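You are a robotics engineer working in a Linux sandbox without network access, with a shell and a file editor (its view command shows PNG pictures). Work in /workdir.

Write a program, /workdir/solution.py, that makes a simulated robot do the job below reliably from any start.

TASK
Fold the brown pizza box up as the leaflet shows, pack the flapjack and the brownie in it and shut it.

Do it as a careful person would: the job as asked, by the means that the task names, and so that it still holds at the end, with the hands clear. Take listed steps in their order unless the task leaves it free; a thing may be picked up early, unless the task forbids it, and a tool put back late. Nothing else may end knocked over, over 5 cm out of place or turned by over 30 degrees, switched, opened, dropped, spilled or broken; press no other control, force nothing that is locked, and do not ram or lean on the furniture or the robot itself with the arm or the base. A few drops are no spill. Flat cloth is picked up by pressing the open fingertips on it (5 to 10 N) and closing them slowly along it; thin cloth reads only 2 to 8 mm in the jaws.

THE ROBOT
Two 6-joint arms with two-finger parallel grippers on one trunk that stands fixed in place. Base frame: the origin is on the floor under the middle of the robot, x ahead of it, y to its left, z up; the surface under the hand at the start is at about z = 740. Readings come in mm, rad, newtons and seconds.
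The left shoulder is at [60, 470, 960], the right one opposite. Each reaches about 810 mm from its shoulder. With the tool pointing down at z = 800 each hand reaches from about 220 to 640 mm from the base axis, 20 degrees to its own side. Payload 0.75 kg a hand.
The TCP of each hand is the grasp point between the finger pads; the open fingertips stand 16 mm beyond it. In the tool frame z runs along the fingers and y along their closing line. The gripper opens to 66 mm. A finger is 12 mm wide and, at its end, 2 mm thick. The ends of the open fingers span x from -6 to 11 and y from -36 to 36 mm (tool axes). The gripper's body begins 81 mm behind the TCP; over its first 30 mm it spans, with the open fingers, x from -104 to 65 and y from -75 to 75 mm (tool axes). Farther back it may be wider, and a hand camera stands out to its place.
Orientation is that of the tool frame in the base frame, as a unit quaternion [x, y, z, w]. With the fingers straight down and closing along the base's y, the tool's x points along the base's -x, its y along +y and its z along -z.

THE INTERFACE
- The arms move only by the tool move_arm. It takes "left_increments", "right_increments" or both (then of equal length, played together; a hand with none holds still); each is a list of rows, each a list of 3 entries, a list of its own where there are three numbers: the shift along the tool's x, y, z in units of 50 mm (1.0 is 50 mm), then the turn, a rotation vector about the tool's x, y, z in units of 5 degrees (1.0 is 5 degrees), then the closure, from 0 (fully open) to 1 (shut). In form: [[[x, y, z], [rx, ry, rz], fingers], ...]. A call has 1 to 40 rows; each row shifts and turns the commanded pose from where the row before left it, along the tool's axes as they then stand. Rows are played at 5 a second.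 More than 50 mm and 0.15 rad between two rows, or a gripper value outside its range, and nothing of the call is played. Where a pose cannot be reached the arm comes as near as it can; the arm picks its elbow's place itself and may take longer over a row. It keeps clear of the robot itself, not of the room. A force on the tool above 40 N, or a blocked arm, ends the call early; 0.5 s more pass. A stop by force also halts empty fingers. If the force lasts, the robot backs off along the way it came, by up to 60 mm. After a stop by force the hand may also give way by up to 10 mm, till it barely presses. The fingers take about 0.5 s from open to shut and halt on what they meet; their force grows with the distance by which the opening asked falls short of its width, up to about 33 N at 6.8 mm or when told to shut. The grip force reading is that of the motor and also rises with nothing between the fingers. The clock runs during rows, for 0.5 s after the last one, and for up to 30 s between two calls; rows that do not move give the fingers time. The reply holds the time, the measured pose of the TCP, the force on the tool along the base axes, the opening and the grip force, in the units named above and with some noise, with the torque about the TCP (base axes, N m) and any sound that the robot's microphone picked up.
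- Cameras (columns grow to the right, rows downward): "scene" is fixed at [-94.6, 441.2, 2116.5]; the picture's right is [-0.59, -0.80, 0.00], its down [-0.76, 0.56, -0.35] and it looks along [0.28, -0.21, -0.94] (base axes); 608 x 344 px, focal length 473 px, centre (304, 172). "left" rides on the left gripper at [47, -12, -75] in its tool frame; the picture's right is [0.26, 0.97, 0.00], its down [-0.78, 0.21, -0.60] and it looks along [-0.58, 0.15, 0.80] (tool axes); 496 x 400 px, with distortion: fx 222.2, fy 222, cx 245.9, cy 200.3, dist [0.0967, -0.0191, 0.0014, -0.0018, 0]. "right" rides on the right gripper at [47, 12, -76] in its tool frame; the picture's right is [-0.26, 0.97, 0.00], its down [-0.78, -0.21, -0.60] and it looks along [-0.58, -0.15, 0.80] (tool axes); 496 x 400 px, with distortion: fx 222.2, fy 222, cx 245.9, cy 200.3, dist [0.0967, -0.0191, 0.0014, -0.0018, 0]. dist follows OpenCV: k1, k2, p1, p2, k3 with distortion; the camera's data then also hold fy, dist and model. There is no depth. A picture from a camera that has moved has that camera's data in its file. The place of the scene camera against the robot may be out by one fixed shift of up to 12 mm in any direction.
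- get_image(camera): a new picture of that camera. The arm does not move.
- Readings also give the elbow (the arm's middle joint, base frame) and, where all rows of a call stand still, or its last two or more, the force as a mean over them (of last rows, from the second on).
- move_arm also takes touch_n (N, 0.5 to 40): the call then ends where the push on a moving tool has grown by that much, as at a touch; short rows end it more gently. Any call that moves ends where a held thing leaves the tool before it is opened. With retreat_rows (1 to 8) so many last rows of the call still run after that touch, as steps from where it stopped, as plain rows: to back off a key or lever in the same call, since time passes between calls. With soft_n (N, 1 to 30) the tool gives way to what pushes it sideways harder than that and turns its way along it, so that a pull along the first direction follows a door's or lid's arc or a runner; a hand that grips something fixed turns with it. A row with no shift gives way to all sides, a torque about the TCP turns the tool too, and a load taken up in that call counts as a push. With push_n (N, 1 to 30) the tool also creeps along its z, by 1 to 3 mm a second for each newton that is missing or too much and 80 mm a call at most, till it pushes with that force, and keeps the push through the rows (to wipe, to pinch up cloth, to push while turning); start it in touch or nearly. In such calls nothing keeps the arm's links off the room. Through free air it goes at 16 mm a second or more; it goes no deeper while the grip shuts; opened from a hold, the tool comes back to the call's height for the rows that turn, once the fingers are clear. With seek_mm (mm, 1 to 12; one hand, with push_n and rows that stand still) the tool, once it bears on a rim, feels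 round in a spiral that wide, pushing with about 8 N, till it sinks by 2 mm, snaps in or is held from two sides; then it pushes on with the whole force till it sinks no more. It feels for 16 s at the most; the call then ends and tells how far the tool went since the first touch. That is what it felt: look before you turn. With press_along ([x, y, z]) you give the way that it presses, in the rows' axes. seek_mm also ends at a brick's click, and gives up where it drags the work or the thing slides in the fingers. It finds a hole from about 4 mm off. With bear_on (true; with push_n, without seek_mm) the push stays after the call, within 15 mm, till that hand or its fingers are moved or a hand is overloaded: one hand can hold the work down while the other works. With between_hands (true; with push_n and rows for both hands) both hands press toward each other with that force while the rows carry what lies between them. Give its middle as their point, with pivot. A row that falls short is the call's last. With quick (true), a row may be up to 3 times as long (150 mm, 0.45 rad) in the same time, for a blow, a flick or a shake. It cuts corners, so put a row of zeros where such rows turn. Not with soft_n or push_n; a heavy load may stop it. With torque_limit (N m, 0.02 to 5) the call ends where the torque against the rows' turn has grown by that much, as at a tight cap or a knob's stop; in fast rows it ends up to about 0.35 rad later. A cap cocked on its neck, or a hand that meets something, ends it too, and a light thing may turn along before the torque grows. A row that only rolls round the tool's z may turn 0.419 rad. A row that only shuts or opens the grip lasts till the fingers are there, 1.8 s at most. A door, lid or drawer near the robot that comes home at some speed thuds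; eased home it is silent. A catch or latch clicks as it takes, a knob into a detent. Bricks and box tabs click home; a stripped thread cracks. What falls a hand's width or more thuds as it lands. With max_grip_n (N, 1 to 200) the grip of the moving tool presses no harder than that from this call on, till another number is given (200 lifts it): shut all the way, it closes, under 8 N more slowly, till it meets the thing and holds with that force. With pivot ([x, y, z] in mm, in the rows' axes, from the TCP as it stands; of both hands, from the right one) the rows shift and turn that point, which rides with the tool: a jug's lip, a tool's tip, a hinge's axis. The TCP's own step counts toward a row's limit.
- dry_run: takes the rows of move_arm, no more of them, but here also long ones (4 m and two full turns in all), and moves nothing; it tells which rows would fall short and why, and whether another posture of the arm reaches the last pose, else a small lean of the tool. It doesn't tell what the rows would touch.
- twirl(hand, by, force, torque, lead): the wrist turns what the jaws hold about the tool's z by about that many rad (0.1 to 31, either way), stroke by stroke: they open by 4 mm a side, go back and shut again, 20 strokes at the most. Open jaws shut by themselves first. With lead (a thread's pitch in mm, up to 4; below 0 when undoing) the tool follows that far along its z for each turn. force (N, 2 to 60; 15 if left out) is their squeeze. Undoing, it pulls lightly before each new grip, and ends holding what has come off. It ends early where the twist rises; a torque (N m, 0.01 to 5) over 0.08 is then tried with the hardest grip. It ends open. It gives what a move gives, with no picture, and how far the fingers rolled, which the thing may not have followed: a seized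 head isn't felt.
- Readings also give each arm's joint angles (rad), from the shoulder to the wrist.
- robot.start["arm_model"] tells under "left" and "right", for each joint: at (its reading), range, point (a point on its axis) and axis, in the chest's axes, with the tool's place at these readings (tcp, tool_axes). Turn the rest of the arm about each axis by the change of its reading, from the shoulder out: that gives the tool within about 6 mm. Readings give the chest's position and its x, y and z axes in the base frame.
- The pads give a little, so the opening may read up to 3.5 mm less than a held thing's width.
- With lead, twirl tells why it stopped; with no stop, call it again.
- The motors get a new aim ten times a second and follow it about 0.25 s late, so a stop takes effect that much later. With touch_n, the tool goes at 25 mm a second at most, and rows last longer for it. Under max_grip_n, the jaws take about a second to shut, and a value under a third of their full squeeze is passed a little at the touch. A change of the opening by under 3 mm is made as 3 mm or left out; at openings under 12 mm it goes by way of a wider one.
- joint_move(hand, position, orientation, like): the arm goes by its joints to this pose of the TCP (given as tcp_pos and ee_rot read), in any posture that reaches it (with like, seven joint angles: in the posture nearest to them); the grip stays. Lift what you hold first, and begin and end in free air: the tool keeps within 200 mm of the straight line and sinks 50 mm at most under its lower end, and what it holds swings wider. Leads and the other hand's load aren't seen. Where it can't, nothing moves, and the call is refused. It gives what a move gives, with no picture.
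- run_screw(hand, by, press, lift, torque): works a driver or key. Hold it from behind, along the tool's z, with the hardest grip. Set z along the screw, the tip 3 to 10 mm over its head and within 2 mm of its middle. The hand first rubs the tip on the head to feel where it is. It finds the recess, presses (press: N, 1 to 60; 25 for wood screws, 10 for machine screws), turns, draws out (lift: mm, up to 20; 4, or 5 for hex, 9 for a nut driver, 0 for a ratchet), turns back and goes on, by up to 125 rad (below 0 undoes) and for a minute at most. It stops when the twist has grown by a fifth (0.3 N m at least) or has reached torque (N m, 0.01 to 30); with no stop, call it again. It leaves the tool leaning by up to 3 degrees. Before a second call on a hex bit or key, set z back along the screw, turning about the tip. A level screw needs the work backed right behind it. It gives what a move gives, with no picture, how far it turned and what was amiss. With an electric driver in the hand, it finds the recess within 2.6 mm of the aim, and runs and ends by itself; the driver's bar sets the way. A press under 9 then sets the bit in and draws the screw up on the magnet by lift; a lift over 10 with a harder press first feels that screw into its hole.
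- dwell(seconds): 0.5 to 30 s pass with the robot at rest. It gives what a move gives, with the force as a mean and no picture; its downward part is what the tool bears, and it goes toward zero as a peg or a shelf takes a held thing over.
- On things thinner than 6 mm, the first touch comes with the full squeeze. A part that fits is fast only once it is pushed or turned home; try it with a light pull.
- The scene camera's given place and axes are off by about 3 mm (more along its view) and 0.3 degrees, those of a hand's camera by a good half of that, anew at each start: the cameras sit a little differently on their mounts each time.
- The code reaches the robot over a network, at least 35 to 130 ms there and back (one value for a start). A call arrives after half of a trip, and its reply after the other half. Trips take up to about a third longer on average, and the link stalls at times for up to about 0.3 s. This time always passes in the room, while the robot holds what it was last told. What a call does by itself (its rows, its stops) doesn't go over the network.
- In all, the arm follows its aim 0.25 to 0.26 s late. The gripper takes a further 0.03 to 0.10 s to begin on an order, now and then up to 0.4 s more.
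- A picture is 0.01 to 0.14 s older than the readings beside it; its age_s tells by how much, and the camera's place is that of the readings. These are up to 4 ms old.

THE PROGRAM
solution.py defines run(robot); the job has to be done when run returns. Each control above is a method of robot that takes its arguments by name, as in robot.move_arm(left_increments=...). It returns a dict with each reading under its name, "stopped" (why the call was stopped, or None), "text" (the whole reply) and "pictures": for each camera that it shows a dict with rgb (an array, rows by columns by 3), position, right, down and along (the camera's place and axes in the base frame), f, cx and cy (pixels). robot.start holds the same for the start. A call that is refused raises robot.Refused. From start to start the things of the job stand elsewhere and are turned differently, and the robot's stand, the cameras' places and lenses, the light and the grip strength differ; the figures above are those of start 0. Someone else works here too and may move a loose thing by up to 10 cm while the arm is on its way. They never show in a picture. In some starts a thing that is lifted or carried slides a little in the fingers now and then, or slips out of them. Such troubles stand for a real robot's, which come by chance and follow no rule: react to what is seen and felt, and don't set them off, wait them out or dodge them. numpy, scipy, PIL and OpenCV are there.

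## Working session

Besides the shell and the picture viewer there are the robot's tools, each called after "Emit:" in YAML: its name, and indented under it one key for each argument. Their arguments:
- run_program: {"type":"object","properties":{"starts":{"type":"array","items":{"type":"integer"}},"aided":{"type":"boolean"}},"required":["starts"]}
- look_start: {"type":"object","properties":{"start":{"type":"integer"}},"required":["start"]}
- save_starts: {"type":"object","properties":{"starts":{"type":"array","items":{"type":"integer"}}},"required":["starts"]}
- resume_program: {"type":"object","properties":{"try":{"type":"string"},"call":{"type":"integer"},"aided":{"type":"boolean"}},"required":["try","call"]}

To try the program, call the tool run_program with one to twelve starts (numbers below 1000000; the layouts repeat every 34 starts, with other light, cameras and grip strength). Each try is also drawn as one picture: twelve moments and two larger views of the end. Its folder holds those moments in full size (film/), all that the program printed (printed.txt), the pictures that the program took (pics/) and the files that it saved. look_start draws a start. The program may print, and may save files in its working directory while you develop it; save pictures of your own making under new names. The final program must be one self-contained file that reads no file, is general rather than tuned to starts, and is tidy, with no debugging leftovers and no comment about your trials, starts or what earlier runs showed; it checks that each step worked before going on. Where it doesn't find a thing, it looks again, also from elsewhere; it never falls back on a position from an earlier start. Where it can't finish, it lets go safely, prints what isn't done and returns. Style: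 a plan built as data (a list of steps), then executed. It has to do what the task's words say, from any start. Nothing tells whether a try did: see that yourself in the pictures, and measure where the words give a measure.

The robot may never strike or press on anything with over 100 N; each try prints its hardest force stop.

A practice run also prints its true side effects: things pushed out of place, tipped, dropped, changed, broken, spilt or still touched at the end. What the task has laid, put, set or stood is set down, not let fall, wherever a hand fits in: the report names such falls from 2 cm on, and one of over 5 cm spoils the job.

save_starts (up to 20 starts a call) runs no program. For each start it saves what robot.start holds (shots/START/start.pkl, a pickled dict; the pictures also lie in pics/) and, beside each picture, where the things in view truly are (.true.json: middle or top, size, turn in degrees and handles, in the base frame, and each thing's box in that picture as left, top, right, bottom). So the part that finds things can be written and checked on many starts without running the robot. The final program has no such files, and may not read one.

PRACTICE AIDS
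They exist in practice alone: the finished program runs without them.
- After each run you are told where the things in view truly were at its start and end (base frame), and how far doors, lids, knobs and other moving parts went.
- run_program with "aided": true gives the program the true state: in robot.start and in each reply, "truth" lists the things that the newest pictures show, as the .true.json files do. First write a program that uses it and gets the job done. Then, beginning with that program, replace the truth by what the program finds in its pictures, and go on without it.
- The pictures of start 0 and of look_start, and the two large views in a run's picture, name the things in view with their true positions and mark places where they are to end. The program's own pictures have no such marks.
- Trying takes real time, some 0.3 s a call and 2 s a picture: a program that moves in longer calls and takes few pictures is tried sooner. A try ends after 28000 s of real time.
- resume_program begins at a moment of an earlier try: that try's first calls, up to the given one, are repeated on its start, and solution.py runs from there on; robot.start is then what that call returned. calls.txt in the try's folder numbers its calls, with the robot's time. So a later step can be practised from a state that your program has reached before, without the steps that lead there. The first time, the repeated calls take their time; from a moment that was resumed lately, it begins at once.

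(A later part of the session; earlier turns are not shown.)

```bash
cd /workdir; cat src/f_roles.py src/l_run.py src/h_plan.py
```

```text
# ---------------------------------------------------------------- sharing a step out between the hands

ENOUGH = 25.0                          # room to spare beyond this counts no more
UP = np.array([0, 0, 1.])


@dataclass
class Role:
    """One manner in which a hand can do its part of a step: named beats, each a list of waypoints."""
    beats: dict                        # in the box's frame
    cost: float = 0
    pick: tuple = ()                   # poses in the base frame by which the hand first takes a bar


class Part:
    """All roles for one part of a step, boiled down to key poses."""

    def __init__(self, roles, course, touched):
        obstacles = raised_balls(course, without=touched)
        self.roles = list(roles)
        self.keys, last = [], None     # (beat, index)
        for beat, ways in self.roles[0].beats.items():
            for k, way in enumerate(ways):
                if last is None or k == len(ways) - 1 or norm(to_vector(inv(last) @ way.pose)) > 30:
                    self.keys.append((beat, k))
                    last = way.pose
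        self.gaps = [self.roles[0].beats[beat][k].gap for beat, k in self.keys]
        ways = [[role.beats[beat][k] for beat, k in self.keys] for role in self.roles]
        balls = placed(np.array([[way.pose for way in row] for row in ways]), np.array(list(map(hand_balls, self.gaps))))
        poses = np.array([[shift(*np.divide(way.load, STIFFNESS)) @ way.pose for way in row] for row in ways])
        room = np.minimum(apart(balls, obstacles).min((1, 2)) + (6 if touched else -3),
                          (balls @ [0, 0, 1, -1])[..., UPPER_HAND].min((1, 2)))
        fit = room > 0
        self.roles = [role for role, good in zip(self.roles, fit) if good]
        self.poses, self.balls, self.room = poses[fit], balls[fit], np.minimum(2 * room[fit], ENOUGH)
        self.costs = np.array([role.cost for role in self.roles])
        self.presses = [k for k, way in enumerate(ways[0]) if way.load[2] < 0 and way.pose[2, 3] < 15]

    def fitness(self, arm, room, pose):
        """For each role, its postures and how much the arm has to spare in it with the box at that pose."""
        q, slack = arm.solve(pose @ self.poses)
        supported = room.support(apply(pose, self.balls[:, self.presses, 0, :3])).min(1, initial=np.inf) - 12
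        spare = np.min([slack.min(1), self.room, supported], 0)
        spare[abs(np.diff(q, axis=1)).max((1, 2)) > 120] = -1
        able = spare > 0
        if able.any():
            near = room.clearance(placed(pose, self.balls[able].reshape(-1, 4))).reshape(able.sum(), -1)
            spare[able] = np.minimum(spare[able], near.min(1))
        return q, spare

    def moments(self, other, order):
        """Pairs of own and other keys: the one hand moves while the other stands where it last stopped."""
        times = [[order.index(beat) for beat, _ in part.keys] for part in (self, other)]
        pairs = [(i, np.searchsorted(times[1], t) - 1) for i, t in enumerate(times[0]) if times[1][0] < t < times[1][-1]]
        pairs += [(np.searchsorted(times[0], t) - 1, j) for j, t in enumerate(times[1]) if times[0][0] < t < times[0][-1]]
        return pairs


@dataclass
class Cast:
    """Which arm takes the leading role, and the roles of the other arm."""
    spare: float
    arm: Arm
    roles: list


class Casting:
    """Finds the best cast of a step for any place of the box."""

    def __init__(self, rig, step, angles, now=True):
        self.rig = rig
        leading, *helping = step.parts(angles)
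        course = [angles | change for change in step.course]
        self.lead = Part(leading, course, step.touched)
        self.helps = [Part(roles, course[:min(stages, default=None)], touched) for roles, touched, *stages in helping]
        self.moments = [self.lead.moments(part, step.order) for part in self.helps]
        self.between = [np.min([[apart(part.balls[:, j], balls[i]).min(1) for balls in self.lead.balls]
                                for i, j in moments], 0) - 10 for part, moments in zip(self.helps, self.moments)]
        low = self.lead.balls.reshape(-1, 4)
        self.floor = np.vstack([low[low[:, 2] - low[:, 3] < BAR.thickness + 4], floor_balls(course)])
        self.raised = thinned(raised_balls(course), 16)
        picks = np.array([role.pick * now for role in self.lead.roles]).reshape(len(self.lead.roles), -1, 4, 4)
        self.picking = placed(picks, hand_balls(OPEN)).reshape(len(picks), -1, 4)
        room = rig.room.clearance(self.picking).min(1, initial=ENOUGH)
        self.reach = {arm: np.minimum(arm.solve(picks)[1].min(1, initial=ENOUGH), room) for arm in rig.arms}

    def best(self, place):
        pose, room, best = on_table(*place), self.rig.room, Cast(0, None, [])
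        for arm in self.rig.arms:
            q, spare = self.lead.fitness(arm, room, pose)
            spare = np.minimum(spare, self.reach[arm]) - self.lead.costs
            if spare.max() <= best.spare:
                continue
            helps = [part.fitness(self.rig.other(arm), room, pose) for part in self.helps]
            for k in np.argsort(-spare)[:8]:
                if spare[k] <= best.spare:
                    break
                chosen = [self.partner(n, arm, k, q[k], *fit, best.spare) for n, fit in enumerate(helps)]
                picking = 2 * apart(self.picking[k], placed(pose, self.raised)).min(initial=ENOUGH)
                total = min([spare[k], picking] + [score for score, _ in chosen])
                if total > best.spare:
                    best = Cast(total, arm, [self.lead.roles[k]] + [role for _, role in chosen])
        return best

    def partner(self, n, arm, k, lead_q, q, spare, least):
        """The role for a helping part that goes best with the leading role k, and its score."""
        part, other, best = self.helps[n], self.rig.other(arm), (least, None)
        own, theirs = np.array(self.moments[n]).T
        bound = np.minimum(spare, self.between[n][k]) - part.costs
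        tries = [j for j in np.argsort(-bound)[:12] if bound[j] > least]
        if tries:
            lead = arm.balls(lead_q[own], OPEN)
            for j, balls in zip(tries, other.balls(q[tries][:, theirs], 0)):
                if bound[j] > best[0]:
                    near = min(min(apart(a[ARM], b).min(), apart(b[ARM], a).min()) for a, b in zip(lead, balls))
                    best = max(best, (min(bound[j], near - 15), part.roles[j]), key=lambda pair: pair[0])
        return best


def raised_balls(course, without=()):
    """Balls along the panels that stand up at some time, in the box's frame."""
    balls = np.vstack([BOX.balls(BOX.state(angles), without) for angles in course]) - [0, 0, TABLE, 0]
    return np.vstack([balls[balls[:, 2] > 12], [0, 0, -1e3, 0]])


def floor_balls(course):
    """Balls along the panels that come as low as a bar's top at some time, in the box's frame."""
    balls = np.vstack([BOX.balls(BOX.state(angles)) for angles in course]) - [0, 0, TABLE, 0]
    return balls[balls[:, 2] < BAR.thickness + 8]


class Hand:
    """An arm at work in a role."""

    def __init__(self, rig, arm, role):
        self.rig, self.arm, self.role = rig, arm, role
        self.frame = rig.room.box.pose

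    def come(self, beat, look=True):
        """Go to where the beat begins and take a fresh look at the box from there."""
        box, first = self.rig.room.box, self.role.beats[beat][0]
        self.rig.travel_to(self.arm, box.pose @ first.pose, first.gap)
        if look:
            self.rig.confirm(self.arm, box)
        self.frame = box.pose

    def play(self, beat, braced_by=None):
        self.follow(self.role.beats[beat], braced_by)

    def follow(self, ways, braced_by=None):
        """A hand that holds the box meanwhile leans against the push."""
        aims = {hand.arm: [] for hand in (self, braced_by) if hand}
        for way in ways:
            own = self.arm.aims([way.within(self.frame)])
            aims[self.arm] += own
            if braced_by:
                holder = braced_by.arm
                aims[holder] += holder.brace(np.r_[-.7 * self.arm.load[:2], holder.load[2]], len(own))
        self.rig.play(aims)

    @property
    def lag(self):
        """From where the fingers were meant to be to where they are, in the box's axes."""
        return self.frame[:3, :3].T @ (self.arm.tip - self.arm.forward(self.arm.goal))[:3, 3]

    def feel(self, beat, direction, braced_by=None):
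        """Play a beat that ends against something, and shift the role to where that was met."""
        self.play(beat, braced_by)
        off = self.lag @ direction
        self.frame = self.frame @ shift(*off * direction)
        return off

    def hold_down(self, force, look=True):
        """Press on the box till the arm's own reading shows about that force."""
        self.come('hold', look)
        self.feel('hold', UP)
        way = self.role.beats['hold'][-1]
        for _ in range(3):
            missing = force - self.arm.force[2]
            if abs(missing) > 2:
                way = replace(way, load=way.load - .7 * missing * UP, rest=2)
                self.follow([way])


# ---------------------------------------------------------------- the plan and carrying it out

ATTEMPTS = 4
PREPARATIONS = 20                      # moves of the box or the bars ahead of one step


def make_plan(flapjack, brownie):
    """The leaflet's steps, with the bars packed before the lid is shut."""
    return [
        *[Crease(f'{side} wall', 57.7, 89, 85, [f'{side} front ear', f'{side} back ear']) for side in SIDES],
        *[Ear(side, end) for end in ('front', 'back') for side in SIDES],
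        RaiseFront(),
        RollFront(),
        *[Crease(f'{side} wing', 50, 91, 86) for side in SIDES],
        Crease('flap', 50, 62, 45),
        RaiseLid(),
        Pack(flapjack, 36, 2),
        Pack(brownie, -31, -88),
        Shut(),
    ]


def prepare(rig, stations, steps):
    """Bring the box to where the first of the steps can be done, with no bar in the way. Gives its cast."""
    room, moves = rig.room, 0
    for _ in range(PREPARATIONS):
        for bar in room.bars:
            if bar.lost:
                seek_bar(rig, bar)
        if steps[0].make_ready(rig, steps[1:]):
            continue
        needs = stations.needs(steps, stations.choose(steps, moves))
        if any(make_way(rig, bar, needs) for bar in room.bars):
            continue
        floor, places = needs[0]
        if any(in_the_way(bar, floor, places, 4) for bar in room.bars):
            raise Trouble('a bar is in the way')
        if len(places) == 1:
            return Casting(rig, steps[0], room.box.angles).best(places[0])
        Slide().along(rig, places)
        rig.withdraw()
        inspect(rig, [{}])
        moves += 1
    raise Trouble('the box did not get to its place')


def seen_done(rig, step, guesses):
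    """Take the hands away and look whether the step has worked."""
    for _ in range(2):
        rig.recover()
        try:
            inspect(rig, guesses, step.focus)
            return step.done(rig)
        except Trouble as trouble:
            print(f'{step.title}: {trouble}')
    raise Trouble('the box cannot be made out')


def carry_out(rig, stations, steps):
    """Do the first of the steps, till it is seen to be done."""
    step = steps[0]
    for _ in range(ATTEMPTS):
        guesses = [{}]
        try:
            cast = prepare(rig, stations, steps)
            guesses += step.mishaps + step.course[-1:]
            lead, *helps = cast.roles
            step.perform(rig, Hand(rig, cast.arm, lead), *(Hand(rig, rig.other(cast.arm), role) for role in helps))
            guesses.reverse()
        except Trouble as trouble:
            print(f'{step.title}: {trouble}')
        if seen_done(rig, step, guesses):
            return
    raise Trouble(f'could not {step.title}')


def run(robot):
    rig, bars = Rig(robot), [Bar(name) for name in TINTS]
    plan = make_plan(*bars)
    try:
        survey(rig, bars)
        stations = Stations(rig)
        while plan:
            carry_out(rig, stations, plan)
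            plan.pop(0)
        print('The box is folded, packed and shut.')
    except (Trouble, robot.Refused) as trouble:
        print(f'Given up: {trouble}. Not done:', '; '.join(step.title for step in plan))
        with suppress(Trouble, robot.Refused):
            rig.recover()


# ---------------------------------------------------------------- where the box has to lie

SPACING = np.array([20, 30, 8.])       # of the places that are weighed: x, y, yaw
SWING = np.array([1, 1, 4.])           # mm that a change of x, y and yaw counts as
LEAST_SPARE = 2.0
BAR_GAP = 20.0                         # a bar that comes nearer than this to the work is in its way
DRAG_TURN = .06                        # degrees that the flat blank can be turned for each mm that it is dragged


def box_room(room, course, places, supports=np.zeros((0, 2))):
    """How much room the box has at each of the places, while it goes through these angles."""
    poses = on_table(*places.T)
    spare = room.support(apply(poses, with_column(grid([-66, 66], [-70, 130]), 0))).min(1)
    spare = np.minimum(spare, room.support(apply(poses, with_column(supports, 0))).min(1, initial=np.inf))
    balls = thinned(np.vstack([BOX.balls(BOX.state(angles)) for angles in course]) - [0, 0, TABLE, 0], 16)
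    for some in np.array_split(np.flatnonzero(spare > 0), len(places) // 500 + 1):
        world = placed(poses[some], balls)
        spare[some] = np.minimum(spare[some], room.clearance(world, low=balls[:, 2] < 25).min(1))
    return spare


def bar_gap(bar_poses, floor, box_poses):
    """The gap between a bar and some balls that lie in the box's frame, as seen from above."""
    points = apply(inv(box_poses) @ bar_poses, with_column(BAR.border[0], 0))
    return cKDTree(floor[:, :2]).query(points[..., :2])[0].min(-1)


def crowding(bars, floor, places, gap=BAR_GAP):
    """For each bar and each place of the box, whether the bar is in the way of those balls."""
    return np.array([bar_gap(bar.pose, floor, on_table(*places.T)) < gap for bar in bars], bool).reshape(len(bars), len(places))


def in_the_way(bar, floor, places, least=BAR_GAP - 6):
    """Whether those balls come too near the bar at one place of the box, or on its way along several."""
    gaps = bar_gap(bar.pose, floor, on_table(*places.T))
    return gaps.min() < min(least, gaps[0] - 3 if len(places) > 1 else np.inf)


class Stations:
    """Weighs the places on the table for each step, and picks a row of them that takes few moves of the box."""

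    def __init__(self, rig):
        self.rig, self.known = rig, {}
        axes = [np.arange(240, 750, SPACING[0]), np.arange(-360, 421, SPACING[1]),
                rig.room.box.state[2] + np.arange(-88, 89, SPACING[2])]
        self.places, self.shape = grid(*axes), tuple(map(len, axes))

    def spare(self, casting, step, angles, places):
        room = box_room(self.rig.room, [angles | change for change in step.course], places, step.supports)
        return np.array([min(spare, casting.best(place).spare) if spare > 0 else 0 for place, spare in zip(places, room)])

    def weighed(self, step, angles, now=False):
        """The places that are free before the step, in numbered regions, what each has to spare for the step,
        and the floor that the step needs."""
        key = step, now and isinstance(step, Pack) and tuple(np.round(step.bar.state / 5))
            casting, free = Casting(self.rig, step, angles, now), box_room(self.rig.room, [angles], self.places) > 3
            regions = ndimage.label(free.reshape(self.shape), np.ones((3, 3, 3)))[0].ravel()
            spare = np.zeros(len(free))
            spare[free] = self.spare(casting, step, angles, self.places[free])
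            self.known[key] = regions, spare, casting.floor

    def choose(self, steps, moves):
        """A place for each of the steps. The more moves the first has had, the less another is worth."""
        here, angles, bars = self.rig.room.box.state[:3], self.rig.room.box.angles, list(self.rig.room.bars)
        places = np.vstack([self.places, here])
        reached, total, crowded, history = np.array([len(self.places)]), np.zeros(1), np.zeros((len(bars), 1), bool), []
        for step in steps:
            regions, spare, floor = self.weighed(step, angles, not history)
            regions = np.r_[regions, regions[self.nearest_free(regions, here)]]
            staying = reached[-1] == len(self.places)
            spare = np.r_[spare, self.spare(Casting(self.rig, step, angles, not history), step, angles, here[None])
                          if staying else 0]
            able = np.flatnonzero(spare >= LEAST_SPARE)
            far = cdist(places[able] * SWING, places[reached] * SWING)
            possible = (regions[able, None] == regions[reached]) & (able[:, None] < len(self.places))
            if not standing_walls(angles):
                turned = abs(places[able, None, 2] - places[reached, 2])
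                possible &= turned < SPACING[2] / 2 + DRAG_TURN * cdist(places[able, :2], places[reached, :2])
            moving = np.where(possible, 3 + far / 150 + 3 * (far < 12) + (0 if history else .5 + 2 * moves), np.inf)
            gaps = np.where(able < len(self.places), BAR_GAP + 10, BAR_GAP)
            crowds = crowding(bars, floor, places[able], gaps)
            parking = np.einsum('b,bn,bm->nm', [bar.parking for bar in bars], crowds, ~crowded)
            costs = total + np.where(far < 1e-6, 0, moving) + parking
            if not np.isfinite(costs).any():
                raise Trouble(f'no place on the table to {step.title}')
            history.append((able, costs.argmin(1)))
            crowded = crowded[:, costs.argmin(1)] | crowds
            reached, total = able, costs.min(1) + np.maximum(16 - spare[able], 0) ** 2 / 20
            angles = angles | step.course[-1]
        k, row = total.argmin(), []
        for able, before in reversed(history):
            row.insert(0, places[able[k]])
            k = before[k]
        return row

    def needs(self, steps, row):
        """In turn, the floor that each move of the box and each step needs, and the box's places meanwhile."""
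        place, angles, needs = self.rig.room.box.state[:3], self.rig.room.box.angles, []
        for step, station in zip(steps, row):
            if not np.allclose(place, station):
                needs.append((floor_balls([angles]), self.path(step, angles, place, station)))
            needs.append((self.weighed(step, angles)[2], station[None]))
            place, angles = station, angles | step.course[-1]
        return needs

    def nearest_free(self, regions, place):
        return np.where(regions > 0, norm((self.places - place) * SWING, axis=1), np.inf).argmin()

    def path(self, step, angles, start, end):
        """Places that lead from one place to another, in straight stretches, and round the bars if that can be."""
        room, floor = self.rig.room, floor_balls([angles])
        free = self.places[self.weighed(step, angles)[0] > 0]
        hindrance = 1 + 8 * crowding(room.bars, floor, free).sum(0)
        a, b = cKDTree(free / SPACING).query_pairs(1.8, output_type='ndarray').T
        lengths = norm((free[a] - free[b]) * SWING, axis=1) * (hindrance[a] + hindrance[b])
        k, last = (norm((free - place) * SWING, axis=1).argmin() for place in (start, end))
        toward, corners = dijkstra(coo_matrix((lengths, (a, b)), (len(free),) * 2), False, last, True)[1], []
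        while k >= 0:
            corners.append(free[k])
            k = toward[k]
        corners, path = corners + [end], [start]
        avoided = [bar for bar in room.bars if not crowding([bar], floor, np.array(corners[2:] + [end]), BAR_GAP - 6).any()]
        while corners:
            for k in reversed(range(len(corners))):
                line = np.linspace(path[-1], corners[k], int(norm((corners[k] - path[-1]) * SWING) / 15) + 2)
                spare = box_room(room, [angles], line)
                if spare.min() > min(3, spare[0] - 1) and not any(in_the_way(bar, floor, line) for bar in avoided):
                    break
            path, corners = path + list(line[1:]), corners[k + 1:]
```

```bash
cd /workdir; cat src/e_rig.py src/i_look.py src/j_move.py
```

```text
# ---------------------------------------------------------------- the room and moving about in it


class Room:
    """Where everything is."""

    def __init__(self, shoulders):
        self.shoulders = np.array(shoulders)
        self.leaflet = None            # a frame at the middle of its lower edge, x toward the wall
        self.box, self.bars = None, []
        self.cut_off = [np.zeros(3)]   # places on the table to which no way was found

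    def clearance(self, balls, low=False):
        """The gap between each ball and the robot's mount, the leaflet and the wall. Low ones pass under the plate."""
        x, y, z, r = np.moveaxis(balls, -1, 0)
        aside = np.hypot(x - self.shoulders[0, 0], abs(y) - abs(self.shoulders[0, 1]))
        plate = np.max([x - PLATE_FRONT, z - PLATE_TOP, abs(y) - PLATE_END], 0)
        gap = np.minimum(plate, np.maximum(aside - 95, z - self.shoulders[0, 2] - 50))
        gap = np.where(low, np.hypot(x, y) - PLATE_FRONT, gap)
        if self.leaflet is None:
            return np.minimum(gap, z - TABLE - LEAFLET_HEIGHT - 10) - r
        deep, along, high = np.moveaxis(apply(inv(self.leaflet), balls[..., :3]), -1, 0)
        board = np.maximum(high * sin(LEAFLET_LEAN) - deep * cos(LEAFLET_LEAN),
                           np.maximum(abs(along) - LEAFLET_WIDTH / 2, high - LEAFLET_HEIGHT))
        return np.minimum(gap, np.minimum(board - 10, TABLE_BACK - deep)) - r

    def support(self, points):
        """How far inside the table's edges these points lie."""
        deep, along, _ = np.moveaxis(apply(inv(self.leaflet), points), -1, 0)
        return np.minimum(np.minimum(deep - TABLE_FRONT, TABLE_BACK - deep), TABLE_END - abs(along))

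    def put(self, bar, place):
        """Note where a bar lies, and whether that is on the card."""
        bar.expect_place(place, 4, 2)
        flat = [outline[:, :2].astype(np.float32) for outline in BOX.outlines(self.box.state)
                if outline[:, 2].max() < TABLE + 12]
        points = apply(bar.pose, with_column(.8 * BAR.border[0], 0))[:, :2]
        bar.height = CARD * any(cv2.pointPolygonTest(outline, point, False) > 0 for outline in flat for point in points)

    def loose_balls(self, but=None):
        return np.vstack([[0, 0, 0, 0]] + [thing.balls() for thing in [self.box] + self.bars if thing not in (None, but)])


def search_way(start, target, clear):
    """Postures from start to target with clear ways between them, found by growing branches from both ends; or None."""
    random, trees = np.random.default_rng(0), ([[start]], [[target]])
    for k in range(1200):
        own, other = trees[k % 2], trees[1 - k % 2]
        aim = np.clip((start + target) / 2 + random.normal(size=6) * [30, 30, 35, 50, 25, 70], *LIMITS)
        branch = min(own, key=lambda branch: norm(branch[-1] - aim))
        new = branch[-1] + 25 * unit(aim - branch[-1])
        if clear(branch[-1], new):
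            own.append(branch + [new])
            near = min(other, key=lambda branch: norm(branch[-1] - new))
            if clear(new, near[-1]):
                rest = (own[-1] + near[::-1])[::1 - k % 2 * 2]
                stops = [rest.pop(0)]
                while rest:
                    farthest = next((n for n in range(len(rest) - 1, 0, -1) if clear(stops[-1], rest[n])), 0)
                    stops, rest = stops + [rest[farthest]], rest[farthest + 1:]
                return stops
    return None


class Rig:
    """Both arms, their cameras and the room."""

    def __init__(self, robot):
        self.robot = robot
        self.arms = [Arm(name, robot.start) for name in ('left', 'right')]
        self.room = Room([arm.shoulder for arm in self.arms])
        self.heard = ''

    def other(self, arm):
        return self.arms[arm is self.arms[0]]

    def take(self, reply):
        for arm in self.arms:
            arm.read(reply)
            if reply['stopped']:
                arm.sent = arm.read_tip @ inv(TIP)
        self.heard += ''.join(line for line in reply['text'].splitlines() if line.startswith('heard'))
        return reply['stopped']

    def play(self, aims, **options):
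        """Lead the arms through their lists of aims, together. Where fingers only lose touch, they carry on."""
        count, done, stops = max(map(len, aims.values())), 0, 0
        aims = {arm: own + [arm.aim(arm.goal)] * (count - len(own)) for arm, own in aims.items()}
        while done < count:
            rows, served = {arm.name + '_increments': [] for arm in aims}, []
            while done < count:
                parts = max(len(between(arm.sent, own[done][0], 48, 8.3)) for arm, own in aims.items())
                if len(served) + parts > 40:
                    break
                for arm, own in aims.items():
                    rows[arm.name + '_increments'] += arm.rows(*own[done], parts)
                served, done = served + [done] * parts, done + 1
            carrying = any(arm.holds_bar for arm in aims)
            stopped = self.take(self.robot.move_arm(**rows, **options))
            if stopped:
                if 'held thing left' not in stopped or carrying or stops > 5:
                    raise Trouble(stopped)
                row = re.search(r'row (\d+)', stopped)
                done, stops = served[min(int(row[1]), len(served)) - 1 if row else -1], stops + 1

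    def go(self, arm, ways, within=np.eye(4), **options):
        self.play({arm: arm.aims([way.within(within) for way in ways])}, **options)

    def wait(self, seconds):
        self.take(self.robot.dwell(seconds=seconds))

    def look(self, arm=None):
        name = arm.name if arm else 'scene'
        view = View(self.robot.get_image(camera=name)['pictures'][name], arm)
        for other in self.arms:
            if other is not arm:
                view.hide_balls(other.balls(other.q, other.width))
        return view

    def room_for(self, arm, q, gap, bar=None, grip=None):
        """How near the arm, and the bar that it holds in that grip, come to anything at each of these postures."""
        balls, other = arm.balls(q, gap), self.other(arm)
        if bar:
            balls = np.concatenate([placed(arm.forward(q) @ inv(grip), BAR_BALLS), balls], -2)
        near = apart(balls, other.balls(other.q, other.gap)) - 10
        outer = balls[..., :-UPPER_ARM_BALLS, :]
        things = np.minimum(apart(outer, self.room.loose_balls(bar)), outer[..., 2] - outer[..., 3] - TABLE)
        return np.minimum(near.min(-1), np.minimum(things, self.room.clearance(outer)).min(-1))

    def route(self, arm, start, target, gap, *load):
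        """A clear way in joint space from one posture to another, or None."""
        def rising(q, by):
            """Postures that lead straight up from one."""
            heights = np.linspace(0, by, int(by / 70) + 2)[1:]
            ups, spare = arm.solve(shift(z=heights) @ arm.forward(q))
            return [up if able else q - [0, h / 12, 0, 0, 0, 0] for up, able, h in zip(ups, spare > 0, heights)]

        def through(stops):
            return np.vstack([arm.swing(a, b) for a, b in zip(stops, stops[1:])])

        def clear(*stops):
            path = through(stops)
            near_ends = (at_ends + cdist(path, [start, target]) / 2).min(1)
            needed = np.maximum(min(margin, *at_ends), np.minimum(near_ends, 6))
            return arm.slack(path).min() > slack and (self.room_for(arm, path, gap, *load) >= needed).all()

        at_ends = self.room_for(arm, np.array([start, target]), gap, *load) - 3
        slack = min(0, arm.slack(start), arm.slack(target)) - 6
        middles = [rising((start + target) / 2, height)[-1:] for height in (25, 60, 140)]
        overhead = [np.r_[q[0], self.home(arm)[1:5], q[5]] for q in (start, target)]
        options = [[], *middles] + [rising(start, h) + rising(target, h)[::-1] for h in (50, 120)]
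        options += [rising(start, up) + vias + rising(target, down)[::-1] for up, down in grid(*[(10, 80, 200)] * 2)
                    for vias in (middles[-1], [self.home(arm)], overhead)]
        for margin, vias in itertools.product((20, 10), options):
            if clear(start, *vias, target):
                return through([start, *vias, target])
        stops = search_way(start, target, clear)
        return stops and through(stops)

    def travel(self, arm, target, gap=None, *load):
        """Bring a hand through free air to a posture."""
        arm.gap = arm.gap if gap is None else gap
        path = self.route(arm, arm.goal, target, arm.gap, *load)
        if path is None:
            raise Trouble(f'no clear way for the {arm.name} hand')
        self.play({arm: [arm.aim(q) for q in path]})
        arm.sync()

    def travel_to(self, arm, pose, gap=None, *load):
        q, slack = arm.solve(pose)
        if slack < -10:
            raise Trouble(f'the {arm.name} hand cannot reach')
        self.travel(arm, q, gap, *load)

    @staticmethod
    def home(arm):
        return np.array([-10 * arm.side, -25, 95, 0, 85, 0])

    def go_home(self, arm):
        if abs(arm.goal - self.home(arm)).max() > 5:
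            self.travel(arm, self.home(arm))

    def withdraw(self):
        """Let go, draw the fingers back the way they point, and take both arms home."""
        arms = sorted(self.arms, key=lambda arm: -arm.tip[2, 3])
        busy = [arm for arm in arms if self.room_for(arm, arm.q[None], arm.width)[0] < 15 or arm.width > arm.gap + 1]
        for arm in arms:
            arm.goal, arm.load = arm.q, np.zeros(3)
        for arm in busy:
            arm.gap = OPEN if arm.width > 6 else 24 * (arm.width > 1)
        if busy:
            self.play({arm: [arm.aim(arm.goal)] * 3 for arm in busy}, max_grip_n=FULL_GRIP)
        for arm in busy:
            for back in (shift(z=25) @ arm.tip @ shift(z=-65), shift(z=70) @ arm.tip, arm.tip @ shift(z=-40)):
                if arm.solve(back)[1] > -8:
                    self.go(arm, [Way(back, arm.gap, pace=12)])
                    break
        for arm in arms:
            self.go_home(arm)

    def recover(self):
        """Withdraw, and try again if something stops a hand on its way."""
        for _ in range(3):
            with suppress(Trouble):
                return self.withdraw()
        raise Trouble('the hands are not free')

    def confirm(self, arm, thing):
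        """Correct a thing's place by what the hand's camera shows, till a picture needs no correction."""
        first = thing.state[:2].copy()
        for _ in range(3):
            belief, view = thing.roughly(4, 1.5, 6), self.look(arm)
            view = view.of_bar(thing, self.room.box) if thing.shape is BAR else view
            fit = fit_outline(view, thing.shape, belief.state, belief.cov, TIGHT, NARROW)
            if fit.due < 20:
                return
            if fit.share < .45 or norm(fit.state[:2] - first) > 16:
                break
            thing.expect_place(fit.state[:3], 2, 1)
            if norm(fit.state[:2] - belief.state[:2]) < 2.5:
                return
        raise Trouble('a thing is not where it was')

    def look_over(self, target, aside=(0, 0), height=340):
        """A view of the target from as nearly above it, or above a point beside it, as a hand can get."""
        options = []
        for arm in self.arms:
            q = self.viewpoints(arm, target, [height, height + 70], [0, 10, 20, 32, 45])
            off = norm((arm.forward(q) @ arm.camera)[:, :2, 3] - target[:2] - aside, axis=1)
            options += zip(off + norm(q - arm.goal, axis=1) / 3, itertools.repeat(arm), q)
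        if not options:
            raise Trouble('no place to look from')
        _, arm, q = min(options, key=lambda option: option[0])
        self.go_home(self.other(arm))
        self.travel(arm, q, OPEN)
        view = self.look(arm)
        self.go_home(arm)
        return view

    def viewpoints(self, arm, target, distances, tilts):
        """Free postures in which the hand's camera has the target in view, clear of the fingers."""
        azimuth, tilt, roll, distance = grid(range(0, 360, 30), tilts, range(0, 360, 30), distances).T
        cameras = shift(*target) @ pointing(azimuth, tilt, roll) @ shift(z=-distance) @ turn('x', -14)
        q, slack = arm.solve(cameras @ inv(arm.camera))
        q = q[slack > 10]
        return q[self.room_for(arm, q, OPEN) > 25] if len(q) else q



# ---------------------------------------------------------------- keeping track of the things

ASIDE = [(0, 0), (-130, 0), (0, 130), (0, -130)]       # where to look from, one after another
CLEAR_LEAD = 120                       # pixels by which one guess has to beat the others
WORK_MIDDLE = np.array([400, 100, TABLE])


def varied(postures, count, start):
    """So many postures that differ as much as can be, in a handy order."""
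    weight = np.array([2, 2, 2, 1, 1.5, .7])
    chosen = [postures[norm(postures - start, axis=1).argmin()]]
    while len(chosen) < count:
        chosen.append(postures[cdist(postures * weight, np.array(chosen) * weight).min(1).argmax()])
    tours = [[chosen[0], *rest] for rest in itertools.permutations(chosen[1:])]
    return min(tours, key=lambda tour: norm(np.diff(tour, axis=0), axis=1).sum())


def look_around(rig, target, count):
    """Views of the target, so many from each hand."""
    views = []
    for arm in rig.arms:
        for far in range(380, 700, 50):
            postures = rig.viewpoints(arm, target, [far, far + 60], [0, 15, 28, 40, 50])
            if len(postures) > 60:
                break
        for q in varied(postures, count, arm.goal) if len(postures) else []:
            with suppress(Trouble):
                rig.travel(arm, q, OPEN)
                views.append(rig.look(arm))
        rig.go_home(arm)
    return views


def survey(rig, bars):
    """Find the blank, calibrate both arms on it, and find the leaflet and the bars."""
    room, pictures = rig.room, rig.robot.start['pictures']
    first = [View(pictures['scene'])] + [View(pictures[arm.name], arm) for arm in rig.arms]
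    for arm in sorted(rig.arms, key=lambda arm: -arm.tip[2, 3]):
        rig.go_home(arm)
    for attempt in range(3):
        scene = rig.look()
        views = look_around(rig, WORK_MIDDLE, 2) if attempt else first
        room.box = find_box([scene] + views, {}, np.arange(-180, 180, 6.), LOOSE)
        if room.box:
            views = look_around(rig, apply(room.box.pose, np.array([[0, 20, 0]]))[0], 6)
            if calibrate(rig.arms, views, room.box):
                room.leaflet = find_leaflet(table_map([scene] + views))
                if room.leaflet is not None:
                    break
    else:
        raise Trouble('the blank and the leaflet were not both found')
    rig.wait(.5)
    for arm in rig.arms:
        arm.sync()
    for bar in bars:
        if not find_bar([scene] + views, room, bar):
            seek_bar(rig, bar)
        room.bars.append(bar)


def seek_bar(rig, bar):
    """Look for a lost bar where the scene's camera suggests, where it last was, and then along the table."""
    views = [rig.look()]
    place, score = likeliest_place(views, rig.room, bar)
    targets = [np.r_[place[:2], TABLE]] * int(score > .9) + [bar.pose[:3, 3]]
    for target in targets + list(apply(rig.room.leaflet, grid([-230], (-250, 0, -500, 250, 500), [0]))):
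        with suppress(Trouble):
            views.append(rig.look_over(target, height=380))
            if find_bar(views[-1:], rig.room, bar):
                return
    raise Trouble(f'the {bar.name} was not found')


def miss_bars(view, room):
    """Note the bars that ought to show in a view and do not."""
    for bar in room.bars:
        belief = bar.roughly(4, 2)
        fit = fit_outline(view.of_bar(bar, room.box), BAR, belief.state, belief.cov, TIGHT, NARROW)
        bar.lost |= fit.due > 25 and (fit.share < .4 or norm(fit.state[:2] - bar.state[:2]) > 10)


def seek_box(rig, guesses):
    """Find the box anew, folded as in one of the guesses."""
    box = rig.room.box
    for aside in ASIDE:
        views = [rig.look(), rig.look_over(apply(box.pose, np.array([[0, 60, 0]]))[0], aside, 450)]
        for guess in guesses:
            found = find_box(views, box.angles | guess, box.state[2] + np.arange(-60, 61, 6.), TIGHT)
            if found:
                box.expect_place(found.state[:3], 8, 3)
                return
    raise Trouble('the box was not found')


def inspect(rig, guesses, focus=(0, 0), beside=(0, 0)):
    """Find out by looking where the box lies, which guess about its angles holds, and how large they are.

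    Where the pictures do not tell the guesses apart, the first is taken.
    """
    box = rig.room.box
    for attempt in range(2):
        beliefs, scores, seen = [], np.zeros(len(guesses)), False
        scores[0] = CLEAR_LEAD / 2
        for guess in guesses:
            belief = box.roughly(10, 3, 3)
            belief.expect_angles(guess, 12)
            beliefs.append(belief)
        for aside in ASIDE[:3]:
            view = rig.look_over(apply(box.pose, np.array([[*focus, 0]]))[0], np.add(beside, aside))
            fits = [fit_outline(view, BOX, belief.state, belief.cov, TIGHT, WIDE[2:]) for belief in beliefs]
            if max(fit.share for fit in fits) < .6:
                continue
            for belief, fit in zip(beliefs, fits):
                belief.state, belief.cov = fit.state, fit.cov
            surest = max(fits, key=lambda fit: fit.share)
            scores += view.agreement(BOX, [np.r_[surest.state[:3], fit.state[3:]] for fit in fits], surest.camera)
            best, seen = beliefs[scores.argmax()], True
            rivals = [score for score, belief in zip(scores, beliefs) if abs(belief.state - best.state).max() > 25]
            if scores.max() > max(rivals, default=0) + CLEAR_LEAD:
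                break
        if seen:
            box.state, box.cov = best.state, best.cov
            miss_bars(view, rig.room)
            return
        if attempt == 0:
            seek_box(rig, guesses)
    raise Trouble('the box does not look as it should')


# ---------------------------------------------------------------- moving the box


class Slide(Step):
    """Take the box by a side wall, or press on the flat blank with both fingertips, and slide it along a path."""
    order = ('take', 'leave')
    touched = WALLS

    def parts(self, angles):
        grips = list(wall_grips(angles, (-45, 0, 45), (-40, -20, 0, 20, 40)))
        return [map(self.pinching, grips) if grips else self.dragging()]

    @staticmethod
    def pinching(grip):
        return Role({'take': taking(grip) + [Way(shift(z=2) @ grip, 0)], 'leave': leaving(grip)},
                    cost=4 * (1 + grip[2, 2]) * 5 + abs(grip[1, 3]) / 20)

    @staticmethod
    def dragging():
        for v, azimuth, tilt, roll in itertools.product((-35, 35, 235), range(0, 360, 30), TILTS, (0, 180)):
            above, near, on = (shift(0, v, z + 5 * sin(tilt)) @ pointing(azimuth, tilt, roll) for z in (70, CARD + 9, CARD))
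            yield Role({'take': [Way(above), Way(near), Way(on, load=(0, 0, -3), pace=3), Way(on, load=(0, 0, -14), rest=1)],
                        'leave': [Way(on), Way(near, pace=5), Way(above)]}, cost=abs(tilt - 30) / 6 + v / 60)

    def leg(self, rig, path):
        """The hand and the role that get farthest along the path, and how far."""
        part, options = Casting(rig, self, rig.room.box.angles).lead, []
        for arm in rig.arms:
            q, spare = map(np.array, zip(*(part.fitness(arm, rig.room, on_table(*place)) for place in path)))
            spare[1:][abs(np.diff(q, axis=0)).max((2, 3)) > 60] = -1
            spare = np.minimum.accumulate(spare)
            for role, own in zip(part.roles, spare.T):
                count = max((own > 3).sum(), min((own > 0).sum(), 3))
                options.append((count, min(own[count - 1], 15) - role.cost, arm, role))
        count, _, arm, role = max(options, key=lambda option: option[:2])
        if count < 2:
            raise Trouble('no hand can move the box')
        return Hand(rig, arm, role), count

    def along(self, rig, path):
        box = rig.room.box
        hand, count = self.leg(rig, path)
        hand.come('take')
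        held = hand.role.beats['take'][-1]
        if held.gap:
            hand.feel('take', UP)
        else:
            hand.play('take')
            check_pinch(hand)
        held = held.within(inv(box.pose) @ hand.frame)
        ways = []
        for before, place in zip(path, path[1:count]):
            way = held.within(on_table(*place))
            heading = unit((way.pose - on_table(*before) @ held.pose)[:3, 3])
            ways.append(replace(way, load=way.load - .3 * way.load[2] * heading, pace=16))
        rig.go(hand.arm, ways)
        if not held.gap:
            rig.go(hand.arm, [ways[-1]], shift(*(ways[-1].pose - hand.arm.tip)[:2, 3]))
        hand.frame = on_table(*path[count - 1]) @ inv(box.pose) @ hand.frame
        box.expect_place(path[count - 1], 10, 3)
        hand.play('leave')
```

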